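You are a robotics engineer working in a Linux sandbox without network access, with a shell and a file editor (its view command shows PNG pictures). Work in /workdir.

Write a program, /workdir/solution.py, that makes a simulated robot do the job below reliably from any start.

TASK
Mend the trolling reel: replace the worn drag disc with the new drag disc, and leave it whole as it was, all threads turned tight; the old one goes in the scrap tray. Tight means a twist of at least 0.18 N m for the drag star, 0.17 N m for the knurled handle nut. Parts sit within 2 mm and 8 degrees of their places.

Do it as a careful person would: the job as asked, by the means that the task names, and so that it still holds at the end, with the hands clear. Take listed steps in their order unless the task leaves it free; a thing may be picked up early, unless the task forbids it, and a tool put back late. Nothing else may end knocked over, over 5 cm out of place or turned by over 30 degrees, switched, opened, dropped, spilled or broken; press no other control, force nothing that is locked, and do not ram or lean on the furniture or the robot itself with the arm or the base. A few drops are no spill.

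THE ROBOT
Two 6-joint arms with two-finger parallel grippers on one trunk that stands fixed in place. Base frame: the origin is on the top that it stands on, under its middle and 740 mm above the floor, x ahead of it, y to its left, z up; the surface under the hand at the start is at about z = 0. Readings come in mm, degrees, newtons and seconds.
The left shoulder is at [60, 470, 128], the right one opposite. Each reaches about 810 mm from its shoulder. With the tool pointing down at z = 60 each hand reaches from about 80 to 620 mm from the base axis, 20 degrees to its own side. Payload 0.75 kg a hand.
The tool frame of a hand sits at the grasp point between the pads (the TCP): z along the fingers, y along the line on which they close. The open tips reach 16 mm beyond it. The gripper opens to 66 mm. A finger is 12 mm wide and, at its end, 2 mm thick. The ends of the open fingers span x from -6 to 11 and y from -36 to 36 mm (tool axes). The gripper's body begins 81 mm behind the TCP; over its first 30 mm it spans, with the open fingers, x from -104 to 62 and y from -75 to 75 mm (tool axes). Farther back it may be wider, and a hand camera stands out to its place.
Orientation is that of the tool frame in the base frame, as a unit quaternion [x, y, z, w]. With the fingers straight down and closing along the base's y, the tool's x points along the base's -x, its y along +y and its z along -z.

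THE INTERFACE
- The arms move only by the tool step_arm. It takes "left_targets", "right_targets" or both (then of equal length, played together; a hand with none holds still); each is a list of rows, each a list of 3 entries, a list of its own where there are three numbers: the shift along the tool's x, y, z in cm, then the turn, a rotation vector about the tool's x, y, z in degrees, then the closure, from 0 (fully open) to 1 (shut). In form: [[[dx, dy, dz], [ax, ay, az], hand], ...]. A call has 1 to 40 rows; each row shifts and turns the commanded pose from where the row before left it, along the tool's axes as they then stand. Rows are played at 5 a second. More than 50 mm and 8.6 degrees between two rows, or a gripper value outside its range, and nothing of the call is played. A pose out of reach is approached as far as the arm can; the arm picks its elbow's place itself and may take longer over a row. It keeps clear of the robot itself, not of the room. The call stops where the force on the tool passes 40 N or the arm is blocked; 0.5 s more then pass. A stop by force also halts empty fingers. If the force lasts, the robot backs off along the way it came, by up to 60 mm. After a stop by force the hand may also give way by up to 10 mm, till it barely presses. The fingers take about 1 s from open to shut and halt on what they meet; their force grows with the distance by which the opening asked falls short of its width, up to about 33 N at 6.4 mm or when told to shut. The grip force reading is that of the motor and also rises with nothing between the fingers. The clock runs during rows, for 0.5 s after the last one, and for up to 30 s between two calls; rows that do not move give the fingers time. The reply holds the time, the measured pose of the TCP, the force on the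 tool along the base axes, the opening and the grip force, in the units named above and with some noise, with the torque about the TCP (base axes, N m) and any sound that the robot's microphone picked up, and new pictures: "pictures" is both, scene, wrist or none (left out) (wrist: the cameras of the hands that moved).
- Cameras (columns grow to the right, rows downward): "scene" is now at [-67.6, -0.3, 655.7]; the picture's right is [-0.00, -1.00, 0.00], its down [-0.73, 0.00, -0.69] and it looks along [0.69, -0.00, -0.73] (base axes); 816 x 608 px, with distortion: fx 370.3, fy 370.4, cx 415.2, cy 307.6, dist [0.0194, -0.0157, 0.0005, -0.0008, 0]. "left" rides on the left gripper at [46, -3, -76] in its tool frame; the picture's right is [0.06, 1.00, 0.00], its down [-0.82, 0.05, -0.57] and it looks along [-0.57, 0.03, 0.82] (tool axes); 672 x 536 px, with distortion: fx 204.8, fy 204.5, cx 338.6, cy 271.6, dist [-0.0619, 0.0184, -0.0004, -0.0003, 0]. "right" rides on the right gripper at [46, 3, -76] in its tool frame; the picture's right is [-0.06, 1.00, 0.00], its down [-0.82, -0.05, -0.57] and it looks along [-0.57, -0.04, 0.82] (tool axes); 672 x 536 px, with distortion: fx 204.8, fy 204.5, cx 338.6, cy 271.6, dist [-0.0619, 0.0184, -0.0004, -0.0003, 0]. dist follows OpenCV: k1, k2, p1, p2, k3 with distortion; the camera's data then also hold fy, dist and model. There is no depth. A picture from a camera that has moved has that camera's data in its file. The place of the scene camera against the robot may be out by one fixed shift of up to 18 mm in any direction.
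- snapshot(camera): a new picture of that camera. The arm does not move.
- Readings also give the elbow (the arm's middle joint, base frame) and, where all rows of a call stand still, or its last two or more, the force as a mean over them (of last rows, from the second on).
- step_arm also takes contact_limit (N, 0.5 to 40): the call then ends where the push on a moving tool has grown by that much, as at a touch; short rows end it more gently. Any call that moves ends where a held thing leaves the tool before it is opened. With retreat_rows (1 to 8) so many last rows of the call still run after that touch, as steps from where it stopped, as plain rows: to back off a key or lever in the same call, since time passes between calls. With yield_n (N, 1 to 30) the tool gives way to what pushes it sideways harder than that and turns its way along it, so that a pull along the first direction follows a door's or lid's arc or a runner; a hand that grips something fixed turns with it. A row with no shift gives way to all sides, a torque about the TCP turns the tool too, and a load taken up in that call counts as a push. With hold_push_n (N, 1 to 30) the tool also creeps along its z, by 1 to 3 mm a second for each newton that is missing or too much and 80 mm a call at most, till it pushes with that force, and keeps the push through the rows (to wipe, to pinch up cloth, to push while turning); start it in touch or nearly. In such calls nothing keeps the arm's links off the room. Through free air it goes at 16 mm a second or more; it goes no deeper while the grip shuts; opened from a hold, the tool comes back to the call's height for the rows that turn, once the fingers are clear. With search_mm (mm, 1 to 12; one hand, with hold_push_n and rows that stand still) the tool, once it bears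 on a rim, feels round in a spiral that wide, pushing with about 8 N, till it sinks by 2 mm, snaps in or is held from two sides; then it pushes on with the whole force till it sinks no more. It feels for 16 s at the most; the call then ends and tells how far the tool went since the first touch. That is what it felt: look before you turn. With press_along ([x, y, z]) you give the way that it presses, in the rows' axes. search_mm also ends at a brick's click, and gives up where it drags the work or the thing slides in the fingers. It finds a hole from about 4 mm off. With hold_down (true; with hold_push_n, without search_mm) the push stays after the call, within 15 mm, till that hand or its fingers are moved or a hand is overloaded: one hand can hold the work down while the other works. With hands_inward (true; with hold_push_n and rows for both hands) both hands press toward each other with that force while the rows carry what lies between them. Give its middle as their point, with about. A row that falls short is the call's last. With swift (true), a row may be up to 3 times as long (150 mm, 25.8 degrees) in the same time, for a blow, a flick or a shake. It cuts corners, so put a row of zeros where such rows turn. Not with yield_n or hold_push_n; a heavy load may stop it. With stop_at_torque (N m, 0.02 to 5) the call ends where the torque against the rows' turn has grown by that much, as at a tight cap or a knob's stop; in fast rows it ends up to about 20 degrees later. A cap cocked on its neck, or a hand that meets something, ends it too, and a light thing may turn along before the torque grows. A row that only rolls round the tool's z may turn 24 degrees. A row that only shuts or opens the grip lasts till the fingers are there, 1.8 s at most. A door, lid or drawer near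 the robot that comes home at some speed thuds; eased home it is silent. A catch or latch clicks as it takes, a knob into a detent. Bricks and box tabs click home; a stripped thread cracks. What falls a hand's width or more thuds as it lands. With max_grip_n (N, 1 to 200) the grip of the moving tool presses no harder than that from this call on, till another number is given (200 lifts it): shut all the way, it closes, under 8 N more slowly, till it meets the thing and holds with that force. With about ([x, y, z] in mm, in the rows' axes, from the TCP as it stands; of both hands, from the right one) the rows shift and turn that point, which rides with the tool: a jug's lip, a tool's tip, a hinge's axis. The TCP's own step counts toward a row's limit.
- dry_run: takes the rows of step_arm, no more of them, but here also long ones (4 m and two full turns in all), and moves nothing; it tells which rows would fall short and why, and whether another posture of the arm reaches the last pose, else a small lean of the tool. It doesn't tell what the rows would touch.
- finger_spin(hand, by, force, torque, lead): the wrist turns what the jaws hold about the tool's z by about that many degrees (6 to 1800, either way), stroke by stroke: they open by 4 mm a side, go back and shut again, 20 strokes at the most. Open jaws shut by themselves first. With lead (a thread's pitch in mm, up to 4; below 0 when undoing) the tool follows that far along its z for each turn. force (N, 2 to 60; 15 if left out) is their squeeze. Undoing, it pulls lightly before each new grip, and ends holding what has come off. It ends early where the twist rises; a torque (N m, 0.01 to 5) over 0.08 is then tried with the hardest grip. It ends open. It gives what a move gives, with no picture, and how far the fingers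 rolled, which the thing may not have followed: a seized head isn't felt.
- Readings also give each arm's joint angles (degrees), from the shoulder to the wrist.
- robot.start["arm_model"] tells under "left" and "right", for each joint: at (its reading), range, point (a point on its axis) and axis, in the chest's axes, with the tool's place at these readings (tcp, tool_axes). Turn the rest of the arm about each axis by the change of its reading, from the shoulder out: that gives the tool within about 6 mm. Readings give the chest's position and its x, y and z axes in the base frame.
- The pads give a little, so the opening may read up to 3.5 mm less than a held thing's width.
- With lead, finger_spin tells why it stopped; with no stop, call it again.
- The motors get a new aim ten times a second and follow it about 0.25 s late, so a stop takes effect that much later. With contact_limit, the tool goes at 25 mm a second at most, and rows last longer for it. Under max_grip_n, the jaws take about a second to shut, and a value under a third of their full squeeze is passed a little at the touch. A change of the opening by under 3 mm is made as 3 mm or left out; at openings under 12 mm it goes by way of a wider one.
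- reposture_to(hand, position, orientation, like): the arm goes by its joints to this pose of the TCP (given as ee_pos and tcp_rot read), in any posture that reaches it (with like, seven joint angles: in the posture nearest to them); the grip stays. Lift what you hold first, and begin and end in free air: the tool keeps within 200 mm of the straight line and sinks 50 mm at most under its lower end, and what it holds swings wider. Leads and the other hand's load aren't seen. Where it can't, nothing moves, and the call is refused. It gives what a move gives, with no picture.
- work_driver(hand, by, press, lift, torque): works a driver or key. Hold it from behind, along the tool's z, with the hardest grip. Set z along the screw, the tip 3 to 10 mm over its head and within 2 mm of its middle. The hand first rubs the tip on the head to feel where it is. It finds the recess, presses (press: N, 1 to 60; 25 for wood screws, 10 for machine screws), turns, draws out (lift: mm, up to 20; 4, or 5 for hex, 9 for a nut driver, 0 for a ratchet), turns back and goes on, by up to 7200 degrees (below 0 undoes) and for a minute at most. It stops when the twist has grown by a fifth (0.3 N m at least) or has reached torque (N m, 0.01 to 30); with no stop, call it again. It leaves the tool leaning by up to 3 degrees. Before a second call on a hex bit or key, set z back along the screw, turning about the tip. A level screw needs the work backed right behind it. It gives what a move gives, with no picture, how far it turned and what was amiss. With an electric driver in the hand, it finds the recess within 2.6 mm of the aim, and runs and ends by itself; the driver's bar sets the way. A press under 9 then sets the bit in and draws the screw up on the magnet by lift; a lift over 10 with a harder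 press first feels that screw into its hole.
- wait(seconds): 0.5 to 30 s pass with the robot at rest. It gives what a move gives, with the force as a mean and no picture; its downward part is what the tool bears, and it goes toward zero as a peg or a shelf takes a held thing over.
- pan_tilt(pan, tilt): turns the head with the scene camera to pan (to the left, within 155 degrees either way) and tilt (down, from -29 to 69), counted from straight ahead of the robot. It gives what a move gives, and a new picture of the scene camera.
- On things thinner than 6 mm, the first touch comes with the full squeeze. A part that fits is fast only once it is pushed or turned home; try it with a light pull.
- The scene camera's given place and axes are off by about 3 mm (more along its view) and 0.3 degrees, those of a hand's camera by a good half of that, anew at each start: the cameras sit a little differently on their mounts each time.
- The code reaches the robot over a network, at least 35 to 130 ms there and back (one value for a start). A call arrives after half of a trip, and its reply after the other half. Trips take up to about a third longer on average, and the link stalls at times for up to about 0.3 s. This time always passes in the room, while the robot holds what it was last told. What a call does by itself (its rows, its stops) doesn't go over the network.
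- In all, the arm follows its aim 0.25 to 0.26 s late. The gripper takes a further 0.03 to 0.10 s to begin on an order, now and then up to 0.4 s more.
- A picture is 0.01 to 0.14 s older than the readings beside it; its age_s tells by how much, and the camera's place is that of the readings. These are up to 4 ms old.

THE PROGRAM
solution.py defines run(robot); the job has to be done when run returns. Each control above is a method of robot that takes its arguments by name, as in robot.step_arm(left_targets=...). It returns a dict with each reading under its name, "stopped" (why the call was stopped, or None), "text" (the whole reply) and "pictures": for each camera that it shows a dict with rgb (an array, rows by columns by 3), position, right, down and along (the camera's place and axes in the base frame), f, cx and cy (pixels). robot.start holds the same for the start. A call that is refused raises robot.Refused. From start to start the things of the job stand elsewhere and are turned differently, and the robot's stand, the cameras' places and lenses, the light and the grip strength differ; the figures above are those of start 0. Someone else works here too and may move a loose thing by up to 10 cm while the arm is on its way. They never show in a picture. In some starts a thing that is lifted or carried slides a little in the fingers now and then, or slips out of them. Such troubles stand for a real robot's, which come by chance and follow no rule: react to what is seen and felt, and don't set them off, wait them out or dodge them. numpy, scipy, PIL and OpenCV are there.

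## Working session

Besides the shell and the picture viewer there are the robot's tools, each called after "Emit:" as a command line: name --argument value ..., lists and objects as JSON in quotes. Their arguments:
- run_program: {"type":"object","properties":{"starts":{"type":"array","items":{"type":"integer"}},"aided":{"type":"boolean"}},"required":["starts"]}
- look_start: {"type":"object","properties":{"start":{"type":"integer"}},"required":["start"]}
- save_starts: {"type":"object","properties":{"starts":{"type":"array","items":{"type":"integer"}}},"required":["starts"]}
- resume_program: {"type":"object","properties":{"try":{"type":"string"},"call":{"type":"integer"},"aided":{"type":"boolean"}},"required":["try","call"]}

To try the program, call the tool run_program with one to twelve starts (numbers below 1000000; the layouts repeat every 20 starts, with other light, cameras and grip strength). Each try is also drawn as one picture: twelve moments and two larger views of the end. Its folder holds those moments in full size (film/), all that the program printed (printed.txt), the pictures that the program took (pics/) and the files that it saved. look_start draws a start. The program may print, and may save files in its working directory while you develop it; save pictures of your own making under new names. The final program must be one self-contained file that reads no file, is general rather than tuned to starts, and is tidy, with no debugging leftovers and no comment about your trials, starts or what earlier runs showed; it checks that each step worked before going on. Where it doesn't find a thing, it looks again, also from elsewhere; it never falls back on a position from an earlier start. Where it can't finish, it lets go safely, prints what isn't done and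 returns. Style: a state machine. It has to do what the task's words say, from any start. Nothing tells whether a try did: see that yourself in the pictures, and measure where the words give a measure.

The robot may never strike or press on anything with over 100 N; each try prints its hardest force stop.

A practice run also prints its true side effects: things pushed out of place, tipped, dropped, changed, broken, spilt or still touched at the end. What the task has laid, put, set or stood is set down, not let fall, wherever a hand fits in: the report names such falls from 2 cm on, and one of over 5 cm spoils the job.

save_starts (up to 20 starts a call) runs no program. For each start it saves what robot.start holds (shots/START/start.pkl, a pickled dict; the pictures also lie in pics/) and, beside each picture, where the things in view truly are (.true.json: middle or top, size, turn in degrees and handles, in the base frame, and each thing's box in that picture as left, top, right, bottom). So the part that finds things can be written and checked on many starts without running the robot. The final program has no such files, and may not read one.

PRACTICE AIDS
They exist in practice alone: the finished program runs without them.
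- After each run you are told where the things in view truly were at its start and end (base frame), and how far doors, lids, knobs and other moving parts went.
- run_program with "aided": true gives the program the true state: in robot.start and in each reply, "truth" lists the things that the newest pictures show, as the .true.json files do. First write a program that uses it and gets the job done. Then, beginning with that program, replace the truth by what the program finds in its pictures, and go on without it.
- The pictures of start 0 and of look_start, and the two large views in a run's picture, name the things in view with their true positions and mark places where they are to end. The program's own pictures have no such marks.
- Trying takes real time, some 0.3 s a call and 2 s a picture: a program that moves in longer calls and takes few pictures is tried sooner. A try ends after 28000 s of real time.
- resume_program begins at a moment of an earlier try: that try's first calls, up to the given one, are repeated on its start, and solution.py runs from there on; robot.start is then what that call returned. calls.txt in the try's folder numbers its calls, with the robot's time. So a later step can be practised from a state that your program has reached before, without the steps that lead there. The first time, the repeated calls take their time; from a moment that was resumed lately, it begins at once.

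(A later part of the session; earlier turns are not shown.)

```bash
                patch = np.vstack([spot + (outline - spot) * (k + 10 / part.reach) for k in np.linspace(0, 1, 8)])
                if view.is_bare(patch)[0]:
                    self.set_down(spot, yaw)
                    return "decide"
                taken.append(spot)
        raise Trouble("there is no free place for the %s" % part.name)

    def set_down(self, spot, yaw):
        arm, part = self.arm, self.part
        arm.move((self.hand_for(spot + 8 * UP, yaw), yaw), speed=100)
        above = self.lower(spot, yaw)
        self.ease(yaw)
        p, rot = arm.held()
        self.let_go()
        self.bench.lying[part] = np.r_[p[:2], spot[2]], about_z(heading(rot))
        self.hand_yaws[part] = yaw
        arm.move((arm.within_reach(arm.pose()[0] + (part.height + 20) * UP, FULL_REACH), yaw), speed=100)
        found = part.locate(self.look(), self.bench.lying[part][0], 15, heading(rot))
        if found is None:
            raise Trouble("the %s does not lie where it was set down" % part.name)
        self.bench.lying[part] = np.r_[found[0][:2], spot[2]], about_z(heading(found[1]))

    def scrap(self):
        arm, bench = self.arm, self.bench
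        for _ in range(4):
            middle = bench.lying[TRAY][0]
            self.travel(arm.within_reach(middle + [25, 0, 125], 0.975), 0.0)
            view = self.look()
            self.inspect_load(view)
            view.hide(WORN.body(*arm.held()))
            found = TRAY.locate(view, middle, 130)
            if found is None:
                raise Trouble("the scrap tray is not to be seen")
            bench.lying[TRAY] = found[0] * [1, 1, 0], about_z(heading(found[1]))
            if length(found[0] - middle) < 25:
                break
        if self.scrapper() is not arm:
            return "hand_over"
        spot = bench.lying[TRAY][0] + TRAY_FLOOR * UP
        self.travel(arm.within_reach(self.hand_for(spot + 35 * UP, 0.0), FULL_REACH), 0.0)
        self.set_down(spot, 0.0)
        self.scrapped = True
        return "decide"

    def fetch(self):
        part, bench = self.part, self.bench
        for _ in range(5):
            p, rot = bench.lying[part]
            first = self.scrapper() if part is WORN else self.main
            second = self.helper if first is self.main else self.main
            choices = [(first, 0.975), (second, 0.975), (first, FULL_REACH), (second, FULL_REACH)]
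            choices = [(arm, self.stance(arm, part, p, rot, limit, self.hand_yaws.get(part, 0.0))) for arm, limit in choices]
            arm, yaw = next((choice for choice in choices if choice[1] is not None), (None, None))
            if arm is None:
                raise Trouble("no hand gets at the %s" % part.name)
            self.use(arm)
            arm.set_opening(part.opening)
            if self.approach(yaw):
                del bench.lying[part]
                arm.move((arm.within_reach(arm.pose()[0] + 35 * UP, FULL_REACH), arm.yaw()), speed=70, free=False)
                self.inspect_load(self.look())
                return "route"
        raise Trouble("the %s cannot be picked up" % part.name)

    def approach(self, yaw):
        """Come down on the lying part, looking on the way, and grip it; False if it was not as expected."""
        arm, part, bench = self.arm, self.part, self.bench
        for height, tolerance in ((65.0, 20.0), (part.height - part.tips + 6, 4.0)):
            p, rot = bench.lying[part]
            goal = arm.within_reach(grip_point(part, p, yaw) + height * UP, FULL_REACH)
            if height == 65.0:
                self.travel(goal, yaw)
            else:
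                arm.move((goal, yaw), speed=100)
            view = self.look()
            found = part.locate(view, p, 20, heading(rot)) or part.locate(view, p, 125)
            if found is None:
                raise Trouble("the %s is not to be seen" % part.name)
            veer = wrap(heading(found[1]) - heading(rot), part.period) if part.period else 0.0
            bench.lying[part] = np.r_[found[0][:2], p[2]], about_z(heading(rot) + veer)
            if part is NEW and p[2] > 10:
                bench.lying[STAND] = found[0] * [1, 1, 0], np.eye(3)
            if length((found[0] - p)[:2]) > tolerance or abs(veer) > 10:
                return False
            yaw += veer
        p, rot = bench.lying[part]
        goal = grip_point(part, p, yaw)
        arm.move((goal + 3 * UP, yaw), speed=40)
        arm.settle(goal + 3 * UP, yaw, 0.5, 3, 1.0)
        arm.move((goal, yaw), speed=20, free=False)
        return self.close_on(part, p, rot)

    def put_on(self):
        arm, part, reel = self.arm, self.part, self.bench.reel
        low, high = arm.yaw_range(reel.foot)
        yaw = high if part.turns else 0.0
        if part is CRANK:
            yaw = wrap(reel.yaw - 90, 180) + wrap(arm.yaw() - heading(arm.held()[1]), 180)
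        self.travel(self.hand_for(reel.axis(SHAFT_TOP + 20), yaw), yaw)
        self.inspect_load(self.look())
        goal = self.hand_for(reel.axis(SHAFT_TOP + 4), yaw)
        arm.move((goal, yaw), speed=50)
        arm.settle(goal, yaw)
        above = self.lower(reel.axis(part.seat + part.turns), yaw)
        if above > 2.5:
            raise Trouble("the %s does not go down the shaft" % part.name)
        if part.turns:
            return "screw"
        self.ease(yaw)
        self.let_go()
        self.bench.fitted.append(part)
        arm.move((arm.pose()[0] + 20 * UP, yaw), speed=60)
        self.look()
        arm.move((arm.pose()[0] * [1, 1, 0] + CRUISE * UP, yaw), speed=100)
        return "decide"

    def screw(self):
        return None

    def finish(self):
        self.rest()


def run(robot):
    Job(robot).run()
E
cat > src/z_debug.py <<'E'


# ================= debug hooks
import pickle, time, traceback, os
np.set_printoptions(precision=1, suppress=True, linewidth=220)
LOG = open('log.txt', 'w'); SHOTS = []; TRUTH = {}; CFG = dict(resume=None, state=None, stop=None)
NAMES = {'handle nut': 'knurled handle nut', 'crank': 'crank handle', 'spring stack': 'drag spring stack', 'worn disc': 'worn drag disc', 'new disc': 'new drag disc', 'stand': 'white stand'}
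PARTS = {p.name: p for p in list(globals().values()) if isinstance(p, Part)}
def log(*a): print(*a, file=LOG, flush=True)
class Proxy:
    def __init__(s, robot): s.r = robot; s.n = 0; s.start = robot.start; s.Refused = robot.Refused; s.t = 0
    def __getattr__(s, k):
        f = getattr(s.r, k)
        def g(*a, **kw):
            s.n += 1
            r = f(*a, **kw); s.t = r.get('time', s.t)
            odd = [l for l in r['text'].split('\n') if not l.startswith(('right_', 'left_', 'chest', 'head', 'time', 'left joints', 'right joints')) and k != 'snapshot' and 'changed by as much' not in l]
            if odd: log('    TEXT', s.n, odd)
            if 'pictures' in r and r['pictures']:
                for t in r.get('truth') or []:
                    if 'centre' in t:
                        o = TRUTH.get(t['name']); TRUTH[t['name']] = t
                        if o and np.abs(np.subtract(o['centre'], t['centre'])).max() > 3 and not (JOB.part and NAMES.get(JOB.part.name, JOB.part.name) == t['name']): log('    MOVED', t['name'], o['centre'], t['centre'])
            return r
        return g
def truth(part):
    t = TRUTH.get(NAMES.get(part.name, part.name))
    return '' if t is None else 'true [%g %g %g] yaw %g tilt %g' % (*(np.array(t['centre'][:2]) + SHIFT), t['foot_top_z'][0], t['yaw'], t['tilt'])
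SHIFT = np.zeros(2)
def st(a):
    p, R = a.pose()
    return 'p %s lean %s yaw %.1f w %.1f f %s tw %.2f%s' % (p, R[:2, 2] * 57.3, a.yaw(), a.width, a.force, a.twist, ' STOP' if a.reply['stopped'] else '')
def hook(cls, name, after):
    f = getattr(cls, name)
    def g(self, *a, **k):
        r = f(self, *a, **k); after(self, r, *a, **k); return r
    setattr(cls, name, g)
def shot(job, v, *a, **k):
    a = job.arm
    SHOTS.append(dict(tag='%d %s %s' % (job.robot.n, STATE, job.part.name.split()[0] if job.part else ''), rgb=v.rgb, position=v.p, right=v.rot[:, 0], down=v.rot[:, 1], along=v.rot[:, 2], f=v.matrix[0, 0], fy=v.matrix[1, 1], cx=v.matrix[0, 2], cy=v.matrix[1, 2], dist=v.dist, hand=a.pose(), width=a.width, q=a.q, mount=a.calibration.mounted(), truth=dict(TRUTH), side=a.side, reel=(job.bench.reel.foot, job.bench.reel.yaw), load=a.load and a.load.name, hold=a.hold, part=job.part and job.part.name))
hook(Job, 'look', shot)
def fitlog(reel, r, view, p, rough=False):
    if r is not None:
        dR = r[1] @ view.rot.T; e = r[0] + dR @ (p - view.p) - p
        log('    reel #%d at' % len(SHOTS), p - reel.foot, 'innov', e, angles(dR), 'sd %.1f' % np.sqrt(np.trace(r[2][:3, :3])))
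hook(Reel, 'fit', fitlog)
SCORES = []
hook(Part, 'candidates', lambda s, r, *a, **k: SCORES.__setitem__(slice(None), ['%.2f' % c[0] for c in r[:4]] + ['|']))
hook(Part, 'fit', lambda s, r, *a, **k: SCORES.append('%.2f' % r[2]))
hook(Part, 'locate', lambda s, r, view, middle, radius, *a, **k: log('    locate #%d' % (len(SHOTS) - 1), s.name, 'r', radius, *(('at', r[0], 'off', r[0] - middle, 'rot', angles(r[1])) if r else ('NONE',)), *SCORES, truth(s)))
hook(Job, 'inspect_load', lambda s, r, *a: log('    hold', s.arm.hold[0], angles(DOWN @ s.arm.hold[1])))
hook(Job, 'close_on', lambda s, r, part, p, rot: log('  close', r, 'err', s.arm.pose()[0] - grip_point(part, p, s.arm.yaw()), st(s.arm)))
hook(Job, 'lower', lambda s, r, p, *a, **k: log('  lower above %.1f' % r, 'err', s.arm.held()[0] - p, st(s.arm)))
hook(Job, 'comes_away', lambda s, r: log('  pull', r, st(s.arm)))
hook(Arm, 'roll', lambda s, r, deg, *a, **k: s.load and log('  roll %.0f' % deg, st(s)))
def flat(o, seen):
    if isinstance(o, Proxy): return ('__robot',)
    if isinstance(o, Part): return ('__part', o.name)
    if type(o).__module__ == Arm.__module__ and not isinstance(o, type):
        if id(o) in seen: return ('__ref', id(o))
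        seen.add(id(o)); return ('__obj', type(o).__name__, id(o), {k: flat(v, seen) for k, v in o.__dict__.items() if k != 'reply'})
    if isinstance(o, dict): return ('__dict', type(o).__name__, [(flat(k, seen), flat(v, seen)) for k, v in o.items()])
    if isinstance(o, (list, tuple)): return ('__seq', type(o).__name__, [flat(v, seen) for v in o])
    return o
def unflat(o, robot, made):
    if not isinstance(o, tuple): return o
    u = lambda v: unflat(v, robot, made)
    if o[0] == '__robot': return robot
    if o[0] == '__part': return PARTS[o[1]]
    if o[0] == '__ref': return made[o[1]]
    if o[0] == '__obj':
        x = made[o[2]] = globals()[o[1]].__new__(globals()[o[1]]); x.__dict__.update({k: u(v) for k, v in o[3].items()}); return x
    if o[0] == '__dict':
        import collections
        return (collections.Counter if o[1] == 'Counter' else dict)({u(k): u(v) for k, v in o[2]})
    return dict(list=list, tuple=tuple)[o[1]](u(v) for v in o[2])
STATE = ''; JOB = None
class Halt(BaseException): pass
def state_hook(name):
    f = getattr(Job, name)
    def g(self):
        global STATE
        STATE = name
        if name not in ('decide', 'route'):
            log('== %s %s [%s] call %d t %.0f' % (name, self.part.name if self.part else '', self.arm.side if self.arm else '', self.robot.n, self.robot.t))
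            os.makedirs('ck', exist_ok=True); pickle.dump((name, flat(self, set())), open('ck/%d.pkl' % self.robot.n, 'wb'))
            if self.bench and 'knurled handle nut' in START: SHIFT[:] = self.bench.reel.foot[:2] - START['knurled handle nut']['centre'][:2]
            if CFG['stop'] and CFG['stop'](self, name): raise Halt
        try: return f(self)
        except (Trouble, Dropped) as e:
            log('  RAISED', repr(e), st(self.arm) if self.arm else ''); raise
    setattr(Job, name, g)
def run(robot):
    global JOB, START
    for n in list(vars(Job)):
        if n in 'survey decide take_off route park hand_over scrap fetch put_on screw finish search give_up regrip inspect'.split(): state_hook(n)
    robot = Proxy(robot)
    START = {t['name']: t for t in robot.start.get('truth') or [] if 'centre' in t}; TRUTH.update(START)
    try:
        if CFG['resume']:
            path, n = CFG['resume']; state, o = pickle.load(open('/workdir/runs/%s/ck/%d.pkl' % (path, n), 'rb')); robot.n = n
            START = {t['name']: t for t in pickle.load(open('/workdir/shots/%d/start.pkl' % (int(path.split('start')[1]) % 20), 'rb')).get('truth') or [] if 'centre' in t}
            JOB = unflat(o, robot, {})
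            for a in JOB.arms: a.read(robot.start)
            JOB.run(CFG['state'] or state)
        else:
            JOB = Job(robot); JOB.run()
    except Halt: pass
    except Exception: log(traceback.format_exc()); print(traceback.format_exc()[-400:])
    finally:
        log('END call', robot.n, 't', robot.t); pickle.dump(SHOTS, open('shots.pkl', 'wb'))
E
cat > b.sh <<'E'
#!/bin/bash
cd /workdir; f=""; for x in "$@"; do f="$f src/$x.py"; done; cat src/a_head.py src/b_arm.py src/c_vision.py src/d_parts.py src/e_bench.py src/f_job.py $f > solution.py; python -m py_compile solution.py
E
sed -i "s/'d_parts')/'d_parts', 'e_bench', 'f_job')/" sh.py; ./b.sh z_debug
cat > an12.py <<'E'
from sh import *
import time, json
L=lib(); View=L['View']; np.set_printoptions(precision=1,suppress=True,linewidth=200)
for s in range(20):
    st=pickle.load(open(f'shots/{s}/start.pkl','rb')); v=View(st['pictures']['scene']); t=time.time()
    T=json.load(open(glob.glob(f'shots/{s}/pics/*scene*.true.json')[0])); T=T if isinstance(T,list) else T.get('things') or list(T.values())[0]
    c=[x for x in T if 'nut' in x['name']][0]['centre']
    r=L['Reel'].find(v); out=[]
    for k,n,z in (('NEW','new',16),('TRAY','tray',0)):
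        tt=[x for x in T if n in x['name']][0]; tc=np.array(tt.get('centre') or tt['top'])
        cs=L[k].candidates(v,np.array([300.,0,z]),420,np.arange(0,L[k].period or 1,5))
        for val,q,R in cs[:3]:
            q,R,sh=L[k].fit(v,q,R,[10,10,1,.3,.3,8]); e=(q-tc-r.foot+c)[:2]
            out.append('%.2f/%.2f/%d%s'%(val,sh,L[k].has_tint(v,q,R),e if abs(e).max()<20 else ''))
        out.append('|')
    print(s,*out,'%.1f'%(time.time()-t))
E
python an12.py
```

```text
0 0.74/1.00/1[5.1 1.2] 0.47/0.71/0 0.45/0.80/0 | 0.88/0.87/1[5.4 1.6] 0.86/0.87/1[5.4 1.6] 0.40/0.59/1[  0.9 -13.3] | 4.1
1 0.76/0.97/1[ 5.2 -0.2] 0.63/0.97/1[ 5.2 -0.2] 0.40/0.60/0 | 0.84/0.94/1[4.7 2. ] 0.68/0.94/1[4.7 2.1] 0.38/0.48/1 | 3.6
2 0.76/0.99/1[ 3.9 -0.2] 0.45/0.57/0 0.39/0.39/0 | 0.86/0.95/1[3.3 0.6] 0.86/0.94/1[3.3 0.6] 0.61/0.69/0 | 4.3
3 0.83/0.99/1[6.1 2. ] 0.72/1.00/1[6.1 2. ] 0.45/0.63/0 | 0.83/0.91/1[5.4 2.3] 0.83/0.91/1[5.4 2.4] 0.51/0.66/1[-13.6  11.2] | 3.4
4 0.79/0.99/1[6.4 0.1] 0.44/0.43/0 0.41/0.66/0 | 0.82/0.90/1[5.8 0.1] 0.48/0.65/0 0.36/0.48/1[13.7  5.1] | 4.2
5 0.82/0.99/1[ 6.8 -0.5] 0.80/0.99/1[ 6.8 -0.5] 0.43/0.44/0 | 0.84/0.86/1[6.4 1.4] 0.55/0.65/1[8.  8.5] 0.47/0.53/1[-11.7   8. ] | 4.6
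6 0.77/1.00/1[6.7 0.1] 0.74/1.00/1[6.7 0.1] 0.50/0.61/0 | 0.84/0.89/1[ 5.9 -2.8] 0.68/0.66/1[-4.1  0.2] 0.57/0.88/1[ 5.9 -2.8] | 5.7
7 0.82/1.00/1[6.5 1.2] 0.81/1.00/1[6.5 1.2] 0.47/0.56/0 | 0.88/0.96/1[6.7 1.3] 0.87/0.96/1[6.7 1.3] 0.43/0.50/1[ -1.7 -10.3] | 4.3
8 0.77/1.00/1[6.9 0.9] 0.73/1.00/1[6.9 0.9] 0.40/0.56/0 | 0.83/0.92/1[6.7 2. ] 0.64/0.70/1[-5.7 -1.7] 0.61/0.93/1[6.7 2. ] | 4.6
9 0.75/0.99/1[8.3 0.5] 0.57/0.99/1[8.3 0.5] 0.47/0.50/0 | 0.85/0.88/1[8.8 2.5] 0.57/0.72/1[ 8.3 11.1] 0.35/0.64/1[-11.3   2.5] | 3.7
10 0.81/1.00/1[4.6 0.5] 0.48/1.00/1[4.6 0.5] 0.41/0.61/0 | 0.82/0.63/1[5.8 3.7] 0.60/0.52/1[-10.5   4.2] 0.31/0.30/1 | 4.9
11 0.78/0.94/1[3.4 1.3] 0.42/0.51/0 0.41/0.60/0 | 0.83/0.91/1[2.5 2.4] 0.69/0.86/1[-9.4 -1. ] 0.56/0.45/0 | 3.9
12 0.74/1.00/1[5.7 0.4] 0.60/1.00/1[5.7 0.4] 0.55/0.59/0 | 0.88/0.93/1[4.1 0.5] 0.88/0.93/1[4.1 0.5] 0.43/0.70/1[1.2 9.8] | 4.3
13 0.75/1.00/1[6.6 2.4] 0.49/1.00/1[6.7 2.4] 0.49/0.64/0 | 0.86/0.62/1[7.1 4.3] 0.49/0.56/1[ 2.4 -4.1] 0.48/0.43/1[15.1  0.2] | 3.9
14 0.83/0.99/1[ 7.9 -0.6] 0.44/0.59/0 0.41/0.76/0 | 0.85/0.92/1[6.9 1.4] 0.72/0.92/1[6.8 1.3] 0.43/0.66/1[-15.   -1.3] | 3.8
15 0.83/1.00/1[7.  0.3] 0.55/0.61/1 0.55/0.59/1 | 0.87/0.83/1[6.6 0.3] 0.86/0.83/1[6.6 0.1] 0.56/0.40/1[16.9 -3.9] | 3.9
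16 0.85/1.00/1[ 5.8 -0.3] 0.45/0.59/0 0.43/0.53/0 | 0.86/0.91/1[5.9 0.1] 0.59/0.62/1[-9.2  1.4] 0.45/0.70/1[ 5.8 -3.6] | 5.2
17 0.71/0.99/1[ 6.4 -0.9] 0.45/0.69/0 0.42/0.47/1[-4.5  4.3] | 0.86/0.90/1[5.9 0.6] 0.45/0.74/1[3.4 9.4] 0.37/0.67/1[-13.3  -3.8] | 4.0
18 0.79/0.93/1[7.7 0.5] 0.58/0.50/0 0.42/0.54/1[-4.3  4.7] | 0.81/0.83/1[7.3 2.8] 0.81/0.83/1[7.3 2.8] 0.59/0.67/1[-8.6  1. ] | 3.4
19 0.79/1.00/1[6.1 1.5] 0.47/0.57/0 0.44/0.71/0 | 0.84/0.74/1[5.7 2. ] 0.58/0.40/1[15.  -1.1] 0.56/0.41/1[14.9 -1.2] | 3.5
```

```bash
cd /workdir; ls; ls src; wc -l src/*; cat b.sh; cat src/a_head.py src/b_arm.py
```

```text
__pycache__
an1.py
an10.py
an11.py
an12.py
an2.py
an3.py
an4.py
an5.py
an6.py
an7.py
an8.py
an9.py
b.sh
base.py
cam.py
e1.py
e2.py
fit0.pkl
fit0.py
kin.py
mont.py
pics
runs
sh.py
shots
solution.py
src
start0
v
v_layouts.txt
a_head.py
b_arm.py
c_vision.py
d_parts.py
e_bench.py
f_job.py
x1.py
x2.py
x3.py
x4.py
x5.py
x_common.py
z_debug.py
   48 src/a_head.py
  368 src/b_arm.py
  337 src/c_vision.py
  157 src/d_parts.py
   61 src/e_bench.py
  426 src/f_job.py
   24 src/x1.py
   20 src/x2.py
   41 src/x3.py
   13 src/x4.py
   25 src/x5.py
   68 src/x_common.py
  111 src/z_debug.py
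 1699 total
#!/bin/bash
cd /workdir; f=""; for x in "$@"; do f="$f src/$x.py"; done; cat src/a_head.py src/b_arm.py src/c_vision.py src/d_parts.py src/e_bench.py src/f_job.py $f > solution.py; python -m py_compile solution.py
import cv2
import numpy as np
from scipy.spatial.transform import Rotation

DOWN = np.diag([-1.0, 1.0, -1.0])
UP = np.array([0.0, 0.0, 1.0])
TIP = 16.0
FULL_OPENING = 66.0


class Trouble(Exception):
    """A step did not work."""


class Dropped(Exception):
    """The part has left the fingers."""


def turn(vector):
    return Rotation.from_rotvec(vector, degrees=True).as_matrix()


def angles(matrix):
    return Rotation.from_matrix(matrix).as_rotvec(degrees=True)


def about_z(degrees):
    return turn([0.0, 0.0, degrees])


def wrap(degrees, period=360.0):
    return (degrees + period / 2) % period - period / 2


def yaw_of(hand):
    """Turn of a hand about the vertical, counted from DOWN."""
    return float(np.degrees(np.arctan2(-hand[0, 1], hand[1, 1])))


def square_up(matrix):
    u, _, v = np.linalg.svd(matrix)
    return u @ v


def length(vector):
    return float(np.linalg.norm(vector))


# ---------------------------------------------------------------- the arm

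JOINTS = [0, 1, 3, 4, 5, 6]


class Chain:
    """The arm's nominal geometry."""

    def __init__(self, start, side):
        model = start["arm_model"][side]
        chest = np.array(start["chest position"])
        chest[:2] = np.where(abs(chest[:2]) < 1, 0, chest[:2])
        self.home = np.array(model["at"])[JOINTS]
        self.limits = np.array(model["range"])[JOINTS]
        self.points = np.array(model["point"])[JOINTS] + chest
        axes = np.array(model["axis"])[JOINTS]
        self.axes = axes / np.linalg.norm(axes, axis=1)[:, None]
        self.tcp = np.array(model["tcp"]) + chest
        self.tool = square_up(np.array(model["tool_axes"]).T)

    def links(self, q):
        turns = turn(self.axes * (q - self.home)[:, None])
        rot, shift = np.eye(3), np.zeros(3)
        points, axes = np.empty((6, 3)), np.empty((6, 3))
        for i in range(6):
            points[i], axes[i] = rot @ self.points[i] + shift, rot @ self.axes[i]
            rot = rot @ turns[i]
            shift = points[i] - rot @ self.points[i]
        return rot @ self.tcp + shift, rot @ self.tool, points, axes

    def pose(self, q):
        return self.links(q)[:2]

    def jacobian(self, q):
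        p, _, points, axes = self.links(q)
        return np.vstack([np.cross(axes, p - points).T * np.pi / 180, axes.T])

    def weight(self, q):
        """Gravity's torque on shoulder and elbow, about a usual value."""
        p, _, points, axes = self.links(q)
        middles = np.array([0.35 * points[1] + 0.65 * points[2], (points[2] + points[4]) / 2, (points[4] + p) / 2])
        loads = np.outer([7.8e-3, 7.4e-3, 7.1e-3], -UP)
        return np.array([np.cross(middles - points[1], loads).sum(0) @ axes[1] - 5.5,
                         np.cross(middles[1:] - points[2], loads[1:]).sum(0) @ axes[2] - 3.4])

    def stretch(self, p):
        """How straight the arm is with the tool pointing down at p: 1 at the end of its reach."""
        shoulder, elbow, wrist = self.points[[1, 2, 4]]
        return length(p + UP * length(self.tcp - wrist) - shoulder) / (length(elbow - shoulder) + length(wrist - elbow))

    def solve(self, p, rot, q, pose=None):
        """Joint angles near q that give the pose, or None."""
        q = np.array(q, float)
        for _ in range(40):
            p_now, rot_now = (pose or self.pose)(q)
            error = np.r_[p - p_now, angles(rot @ rot_now.T)]
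            if abs(error).max() < 0.01:
                return q
            step = np.linalg.lstsq(self.jacobian(q), error, rcond=1e-6)[0]
            q += step * min(1.0, 15.0 / abs(step).max())
        return None


class Calibration:
    """Where hand and camera truly are for given joint readings, learnt from views of the reel.

    Terms: turn and shift of the arm's foot, joint offsets, joint gains, sag of
    shoulder and elbow, and shift and turn of the camera on its mount.
    """

    SPREAD = np.r_[0.8, 0.8, 2.0, 15, 15, 3, 2.5, 1.0, 1.0, 2.5, 2.5, 3.0, [0.4] * 6, 0.15, 0.2, [1.8] * 3, [0.2] * 3]
    UNMODELLED = np.array([0.3, 0.3, 0.4, 0.08, 0.08, 0.06])

    def __init__(self, chain, mount):
        self.chain, self.mount = chain, mount
        self.terms = np.zeros(len(self.SPREAD))
        self.prior, self.spread = self.terms.copy(), self.SPREAD.copy()
        self.views, self.shifts = [], []
        self.anchors, self.weights = np.zeros((0, 3)), np.zeros((0, 6))

    def _hand(self, q, x):
        true_q = q + x[6:12] + x[12:18] * (q - self.chain.home) / 57.3
        true_q[1:3] += x[18:20] * self.chain.weight(q)
        p, rot = self.chain.pose(true_q)
        foot, lean = self.chain.points[0], turn(x[:3])
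        return foot + x[3:6] + lean @ (p - foot), lean @ rot

    def mounted(self, x=None):
        x = self.terms if x is None else x
        return self.mount[0] + x[20:23], turn(x[23:26]) @ self.mount[1]

    def add_fingers(self, view, width):
        """Take in where a picture shows the open fingers, which tells how the camera sits."""
        shift = camera_shift(view, self.mount, width)
        if shift is not None:
            self.shifts.append(shift)
            self.prior[20:23] = self.terms[20:23] = np.median(self.shifts, axis=0)
            self.spread[20:23] = 0.25

    def _kernel(self, a, b):
        return np.exp(-((a[:, None] - b[None]) ** 2).sum(-1) / (2 * 90.0 ** 2))

    def hand(self, q):
        p, rot = self._hand(q, self.terms)
        rest = self._kernel(p[None], self.anchors)[0] @ self.weights
        return p + rest[:3], turn(rest[3:]) @ rot

    def camera(self, q):
        p, rot = self.hand(q)
        offset, tilt = self.mounted()
        return p + rot @ offset, rot @ tilt

    def _miss(self, view, x):
        q, seen_p, seen_rot, _ = view
        p, rot = self._hand(q, x)
        offset, tilt = self.mounted(x)
        hand_rot = seen_rot @ tilt.T
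        return np.r_[seen_p - hand_rot @ offset - p, angles(hand_rot @ rot.T)]

    def add(self, q, seen_p, seen_rot, covariance):
        """Take in a camera pose; covariance is that of the hand's shift and turn."""
        twins = [i for i, v in enumerate(self.views) if abs(v[0] - q).max() < 4]
        if len(twins) > 1:
            del self.views[twins[0]]
        self.views = self.views[-45:] + [(q.copy(), seen_p, seen_rot, covariance)]
        n = len(self.views)
        self.anchors = np.array([self._hand(v[0], self.terms)[0] for v in self.views])
        field = np.kron(self._kernel(self.anchors, self.anchors), np.diag(self.UNMODELLED ** 2))
        trust = np.ones(n)
        for _ in range(2 if n < 4 else 1):
            miss = np.concatenate([self._miss(v, self.terms) for v in self.views])
            slope = np.vstack([self._slope(v) for v in self.views])
            gap = miss + slope @ (self.terms - self.prior)
            for _ in range(4):
                total = field + (slope * self.spread ** 2) @ slope.T
                for i, v in enumerate(self.views):
                    total[6 * i:6 * i + 6, 6 * i:6 * i + 6] += v[3] / trust[i]
                alpha = np.linalg.solve(total, gap)
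                rest = alpha.reshape(n, 6)
                scores = np.array([a @ v[3] @ a / t ** 2 for a, v, t in zip(rest, self.views, trust)])
                trust = np.minimum(1.0, 10.0 / np.maximum(scores, 1e-6))
            self.terms = self.prior + self.spread ** 2 * (slope.T @ alpha)
        self.weights = alpha.reshape(n, 6) * self.UNMODELLED ** 2

    def _slope(self, view):
        q = view[0]
        p, rot = self._hand(q, self.terms)
        jac = self.chain.jacobian(q + self.terms[6:12])
        lever = lambda arm: np.cross(np.eye(3), arm).T * np.pi / 180
        zero, one = np.zeros((3, 3)), np.eye(3)
        offset = rot @ self.mounted()[0]
        return np.hstack([np.vstack([lever(p - self.chain.points[0]), one]), np.vstack([one, zero]),
                          jac, jac * (q - self.chain.home) / 57.3, jac[:, 1:3] * self.chain.weight(q),
                          np.vstack([rot, zero]), np.vstack([lever(-offset) @ rot, rot])])


class Friction:
    """Per joint: reading = command + bias + sag * load - slack * direction, learnt as the arm moves."""

    def __init__(self):
        self.x = np.array([[0, 0.22, 0], [0.45, 0.58, 0.2], [0, 0.47, 0], [0, 0.3, 0], [0, 0.2, 0], [0, 0.36, 0]])
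        self.cov = np.array([np.diag([0.3, 0.08, 0.06]) ** 2 for _ in range(6)])
        self.cov[[0, 3, 4, 5], 2, 2] = 0

    @staticmethod
    def _rows(load, direction):
        return np.c_[np.ones(6), -direction, [0, load[0], load[1], 0, 0, 0]]

    def lag(self, load, direction):
        return (self._rows(load, direction) * self.x).sum(1)

    def learn(self, load, direction, lag, moved):
        rows = self._rows(load, direction)
        for j in range(6):
            self.cov[j, 0, 0] += 0.03 ** 2
            surprise = lag[j] - rows[j] @ self.x[j]
            if moved[j] or surprise * direction[j] < 0:
                gain = self.cov[j] @ rows[j] / (rows[j] @ self.cov[j] @ rows[j] + 0.1 ** 2)
                self.x[j] += gain * surprise
                self.cov[j] -= np.outer(gain, rows[j] @ self.cov[j])
        self.x[:, 1] = np.clip(self.x[:, 1], 0.05, 1.2)

    def doubt(self):
        self.cov[:, 0, 0] += 0.4 ** 2


class Arm:
    """One arm, moved by true poses of its TCP."""

    def __init__(self, robot, side):
        self.robot, self.side = robot, side
        self.chain = Chain(robot.start, side)
        self.friction = Friction()
        self.closure = 1 - robot.start[side + "_gripper_width"] / FULL_OPENING
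        self.closure = min(1.0, max(0.0, self.closure))
        self.load = self.hold = None
        self.read(robot.start)
        self.command = self.q.copy()
        self.heading = np.zeros(6)
        p, rot = self.chain.pose(self.q)
        picture = robot.start["pictures"].get(side) or robot.snapshot(camera=side)["pictures"][side]
        view = View(picture)
        self.calibration = Calibration(self.chain, (rot.T @ (view.p - p), rot.T @ view.rot))

    def read(self, reply):
        self.reply = reply
        rough = np.array(reply[self.side + "_joint angles"])[JOINTS]
        p, rot = self.chain.pose(rough)
        read_rot = Rotation.from_quat(reply[self.side + "_tcp_rot"]).as_matrix()
        error = np.r_[np.array(reply[self.side + "_ee_pos"]) - p, angles(read_rot @ rot.T), np.zeros(6)]
        scale = np.r_[[10.0] * 3, [20.0] * 3, [25.0] * 6]
        system = np.vstack([self.chain.jacobian(rough), np.eye(6)]) * scale[:, None]
        self.q = rough + np.linalg.lstsq(system, error * scale, rcond=None)[0]
        self.width = reply[self.side + "_gripper_width"]
        self.force = np.array(reply.get(self.side + "_mean force", reply[self.side + "_wrist_force"]))
        self.twist = float(np.array(reply[self.side + "_moment"]) @ read_rot[:, 2])

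    def pose(self):
        return self.calibration.hand(self.q)

    def within_reach(self, p, stretch=0.97):
        """The point itself, or the nearest at its height towards the arm's foot that the hand gets to."""
        p = np.array(p, float)
        toward = (self.chain.points[0] - p) * [1, 1, 0]
        while self.stretch(p) > stretch and p[2] < 450:
            p += 5 * toward / length(toward)
        return p

    def stretch(self, p):
        return self.chain.stretch(np.asarray(p, float) + self.chain.pose(self.q)[0] - self.pose()[0])

    def yaw_range(self, p):
        """The least and the greatest yaw that the wrist's roll allows with the hand at p."""
        reach = p - self.chain.points[0]
        middle = np.degrees(np.arctan2(reach[1], reach[0]))
        return middle - 160.0, middle + 160.0

    def joints_for(self, p, rot, near=None):
        q = self.chain.solve(np.asarray(p, float), rot, self.q if near is None else near, self.calibration.hand)
        if q is None or (q < self.chain.limits[:, 0] + 3).any() or (q > self.chain.limits[:, 1] - 3).any():
            return None
        return q

    def rebase(self):
        """After a call that moved the command by itself: take it to lie where the arm is."""
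        self.heading = np.zeros(6)
        self.command = self.q - self.friction.lag(self.chain.weight(self.q), self.heading)
        self.friction.doubt()

    def play(self, commands, still=0, **options):
        """Run joint commands as rows of step_arm; tells whether all were run to the end."""
        rows = []
        for command in commands:
            (p0, rot0), (p1, rot1) = self.chain.pose(self.command), self.chain.pose(command)
            swing = angles(rot0.T @ rot1)
            n = int(max(1, np.ceil(length(p1 - p0) / 48), np.ceil(length(swing) / 8.4)))
            for i in range(n):
                shift = (rot0 @ turn(swing * i / n)).T @ (p1 - p0) / n
                rows.append([(shift / 10).tolist(), (swing / n).tolist(), self.closure])
            self.command = command
        rows += [[[0, 0, 0], [0, 0, 0], self.closure]] * still
        while rows:
            batch, rows = rows[:40], rows[40:]
            if not self.step(batch, **options):
                return False
        return True

    def step(self, rows, **options):
        self.read(self.robot.step_arm(**{self.side + "_targets": rows}, **options))
        done = not (self.reply["stopped"] or any("out of reach" in key for key in self.reply))
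        if not done:
            self.rebase()
        if self.load and self.width < self.load.width - 4:
            raise Dropped
        return done

    def line(self, points, speed=150.0, spin=40.0):
        """Joint angles, one set a row, along straight lines through poses given as (position, yaw or matrix)."""
        p0, rot0 = self.pose()
        q, path = self.q, []
        for p1, rot1 in points:
            p1 = np.asarray(p1, float)
            if np.isscalar(rot1):
                sweep, rot1 = rot1 - self.yaw(q), about_z(rot1) @ DOWN
            else:
                sweep = wrap(yaw_of(rot1) - yaw_of(rot0))
            lean = angles(rot0.T @ about_z(-sweep) @ rot1)
            n = int(max(1, np.ceil(length(p1 - p0) * 5 / speed), np.ceil((abs(sweep) + length(lean)) * 5 / spin)))
            for f in np.arange(1, n + 1) / n:
                q = self.joints_for(p0 + f * (p1 - p0), about_z(f * sweep) @ rot0 @ turn(f * lean), q)
                if q is None:
                    return None
                path.append(q)
            p0, rot0 = p1, rot1
        return path

    def yaw(self, q=None):
        """The hand's yaw, not wrapped: it follows the wrist's roll through its whole range."""
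        q = self.q if q is None else q
        _, _, points, axes = self.chain.links(q)
        reach = points[4] - points[0]
        rough = np.degrees(np.arctan2(reach[1], reach[0])) + q[5] * np.sign(axes[5, 2])
        return rough + wrap(yaw_of(self.calibration.hand(q)[1]) - rough)

    def follow(self, path, free=True, still=1, **options):
        before, last, commands = self.q, self.q, []
        for q in path:
            self.heading = np.where(abs(q - last) > 0.02, np.sign(q - last), self.heading * (last is not before))
            commands.append(q - self.friction.lag(self.chain.weight(q), self.heading))
            last = q
        heading = self.heading
        done = self.play(commands, still, **options)
        if done and free:
            recent = path[-4] if len(path) > 3 else before
            moved = ((self.q - recent) * heading > 0.12) & ((path[-1] - recent) * heading > 0)
            self.friction.learn(self.chain.weight(self.q), heading, self.q - self.command, moved)
        return done

    def move(self, *points, speed=150.0, spin=40.0, **options):
        path = self.line(points, speed, spin)
        if path is None:
            raise Trouble("a pose is out of the %s arm's reach" % self.side)
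        return self.follow(path, **options)

    def settle(self, p, yaw, within=0.35, tries=4, height=0.7):
        """Close in on a pose in free air; the last bit is made up by the waist and the wrist."""
        rot = about_z(yaw) @ DOWN if np.isscalar(yaw) else yaw
        for _ in range(tries):
            p_now, rot_now = self.pose()
            error = np.r_[p - p_now, angles(rot @ rot_now.T)]
            if length(error[:2]) < within and abs(error[2]) < height and length(error[3:5]) < 0.6 and abs(error[5]) < 1:
                return True
            scale = np.array([10, 10, 2.5 / height, 4, 4, 2])
            system = np.vstack([self.chain.jacobian(self.q) * scale[:, None], np.diag([0.5, 5, 4, 3, 0.5, 0.5])])
            step = np.linalg.lstsq(system, np.r_[error * scale, np.zeros(6)], rcond=None)[0]
            self.follow([self.q + np.where(abs(step) > 0.025, step, 0)])
        return False

    def roll(self, degrees, rise=0.0, pivot=0.0, step=23.0, still=0, **options):
        """Turn the hand (above zero: anticlockwise from above) about a point on its x axis while it rises."""
        n = int(max(1, np.ceil(abs(degrees) / step)))
        rows = [[[0, 0, -rise / n / 10], [0, 0, -degrees / n], self.closure]] * n
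        rows += [[[0, 0, 0], [0, 0, 0], self.closure]] * still
        p, rot = self.chain.pose(self.command)
        turned = rot @ about_z(-degrees)
        near = self.command + np.r_[np.zeros(5), degrees * np.sign(self.chain.links(self.q)[3][5, 2])]
        self.command = self.chain.solve(p - rot[:, 2] * rise + (rot - turned)[:, 0] * pivot, turned, near)
        if pivot:
            options["about"] = [pivot, 0, 0]
        return self.step(rows, **options)

    def set_opening(self, width, **options):
        self.closure = float(np.clip(1 - width / FULL_OPENING, 0, 1))
        self.play([], still=2, **options)

    def held(self):
        """The pose of the part in the fingers."""
        p, rot = self.pose()
        return p + rot @ self.hold[0], rot @ self.hold[1]

    def picture(self):
        reply = self.robot.snapshot(camera=self.side)
        view = View(reply["pictures"][self.side])
        view.p, view.rot = self.calibration.camera(self.q)
        hide_fingers(view, self.calibration.mounted(), self.width)
        return view
```

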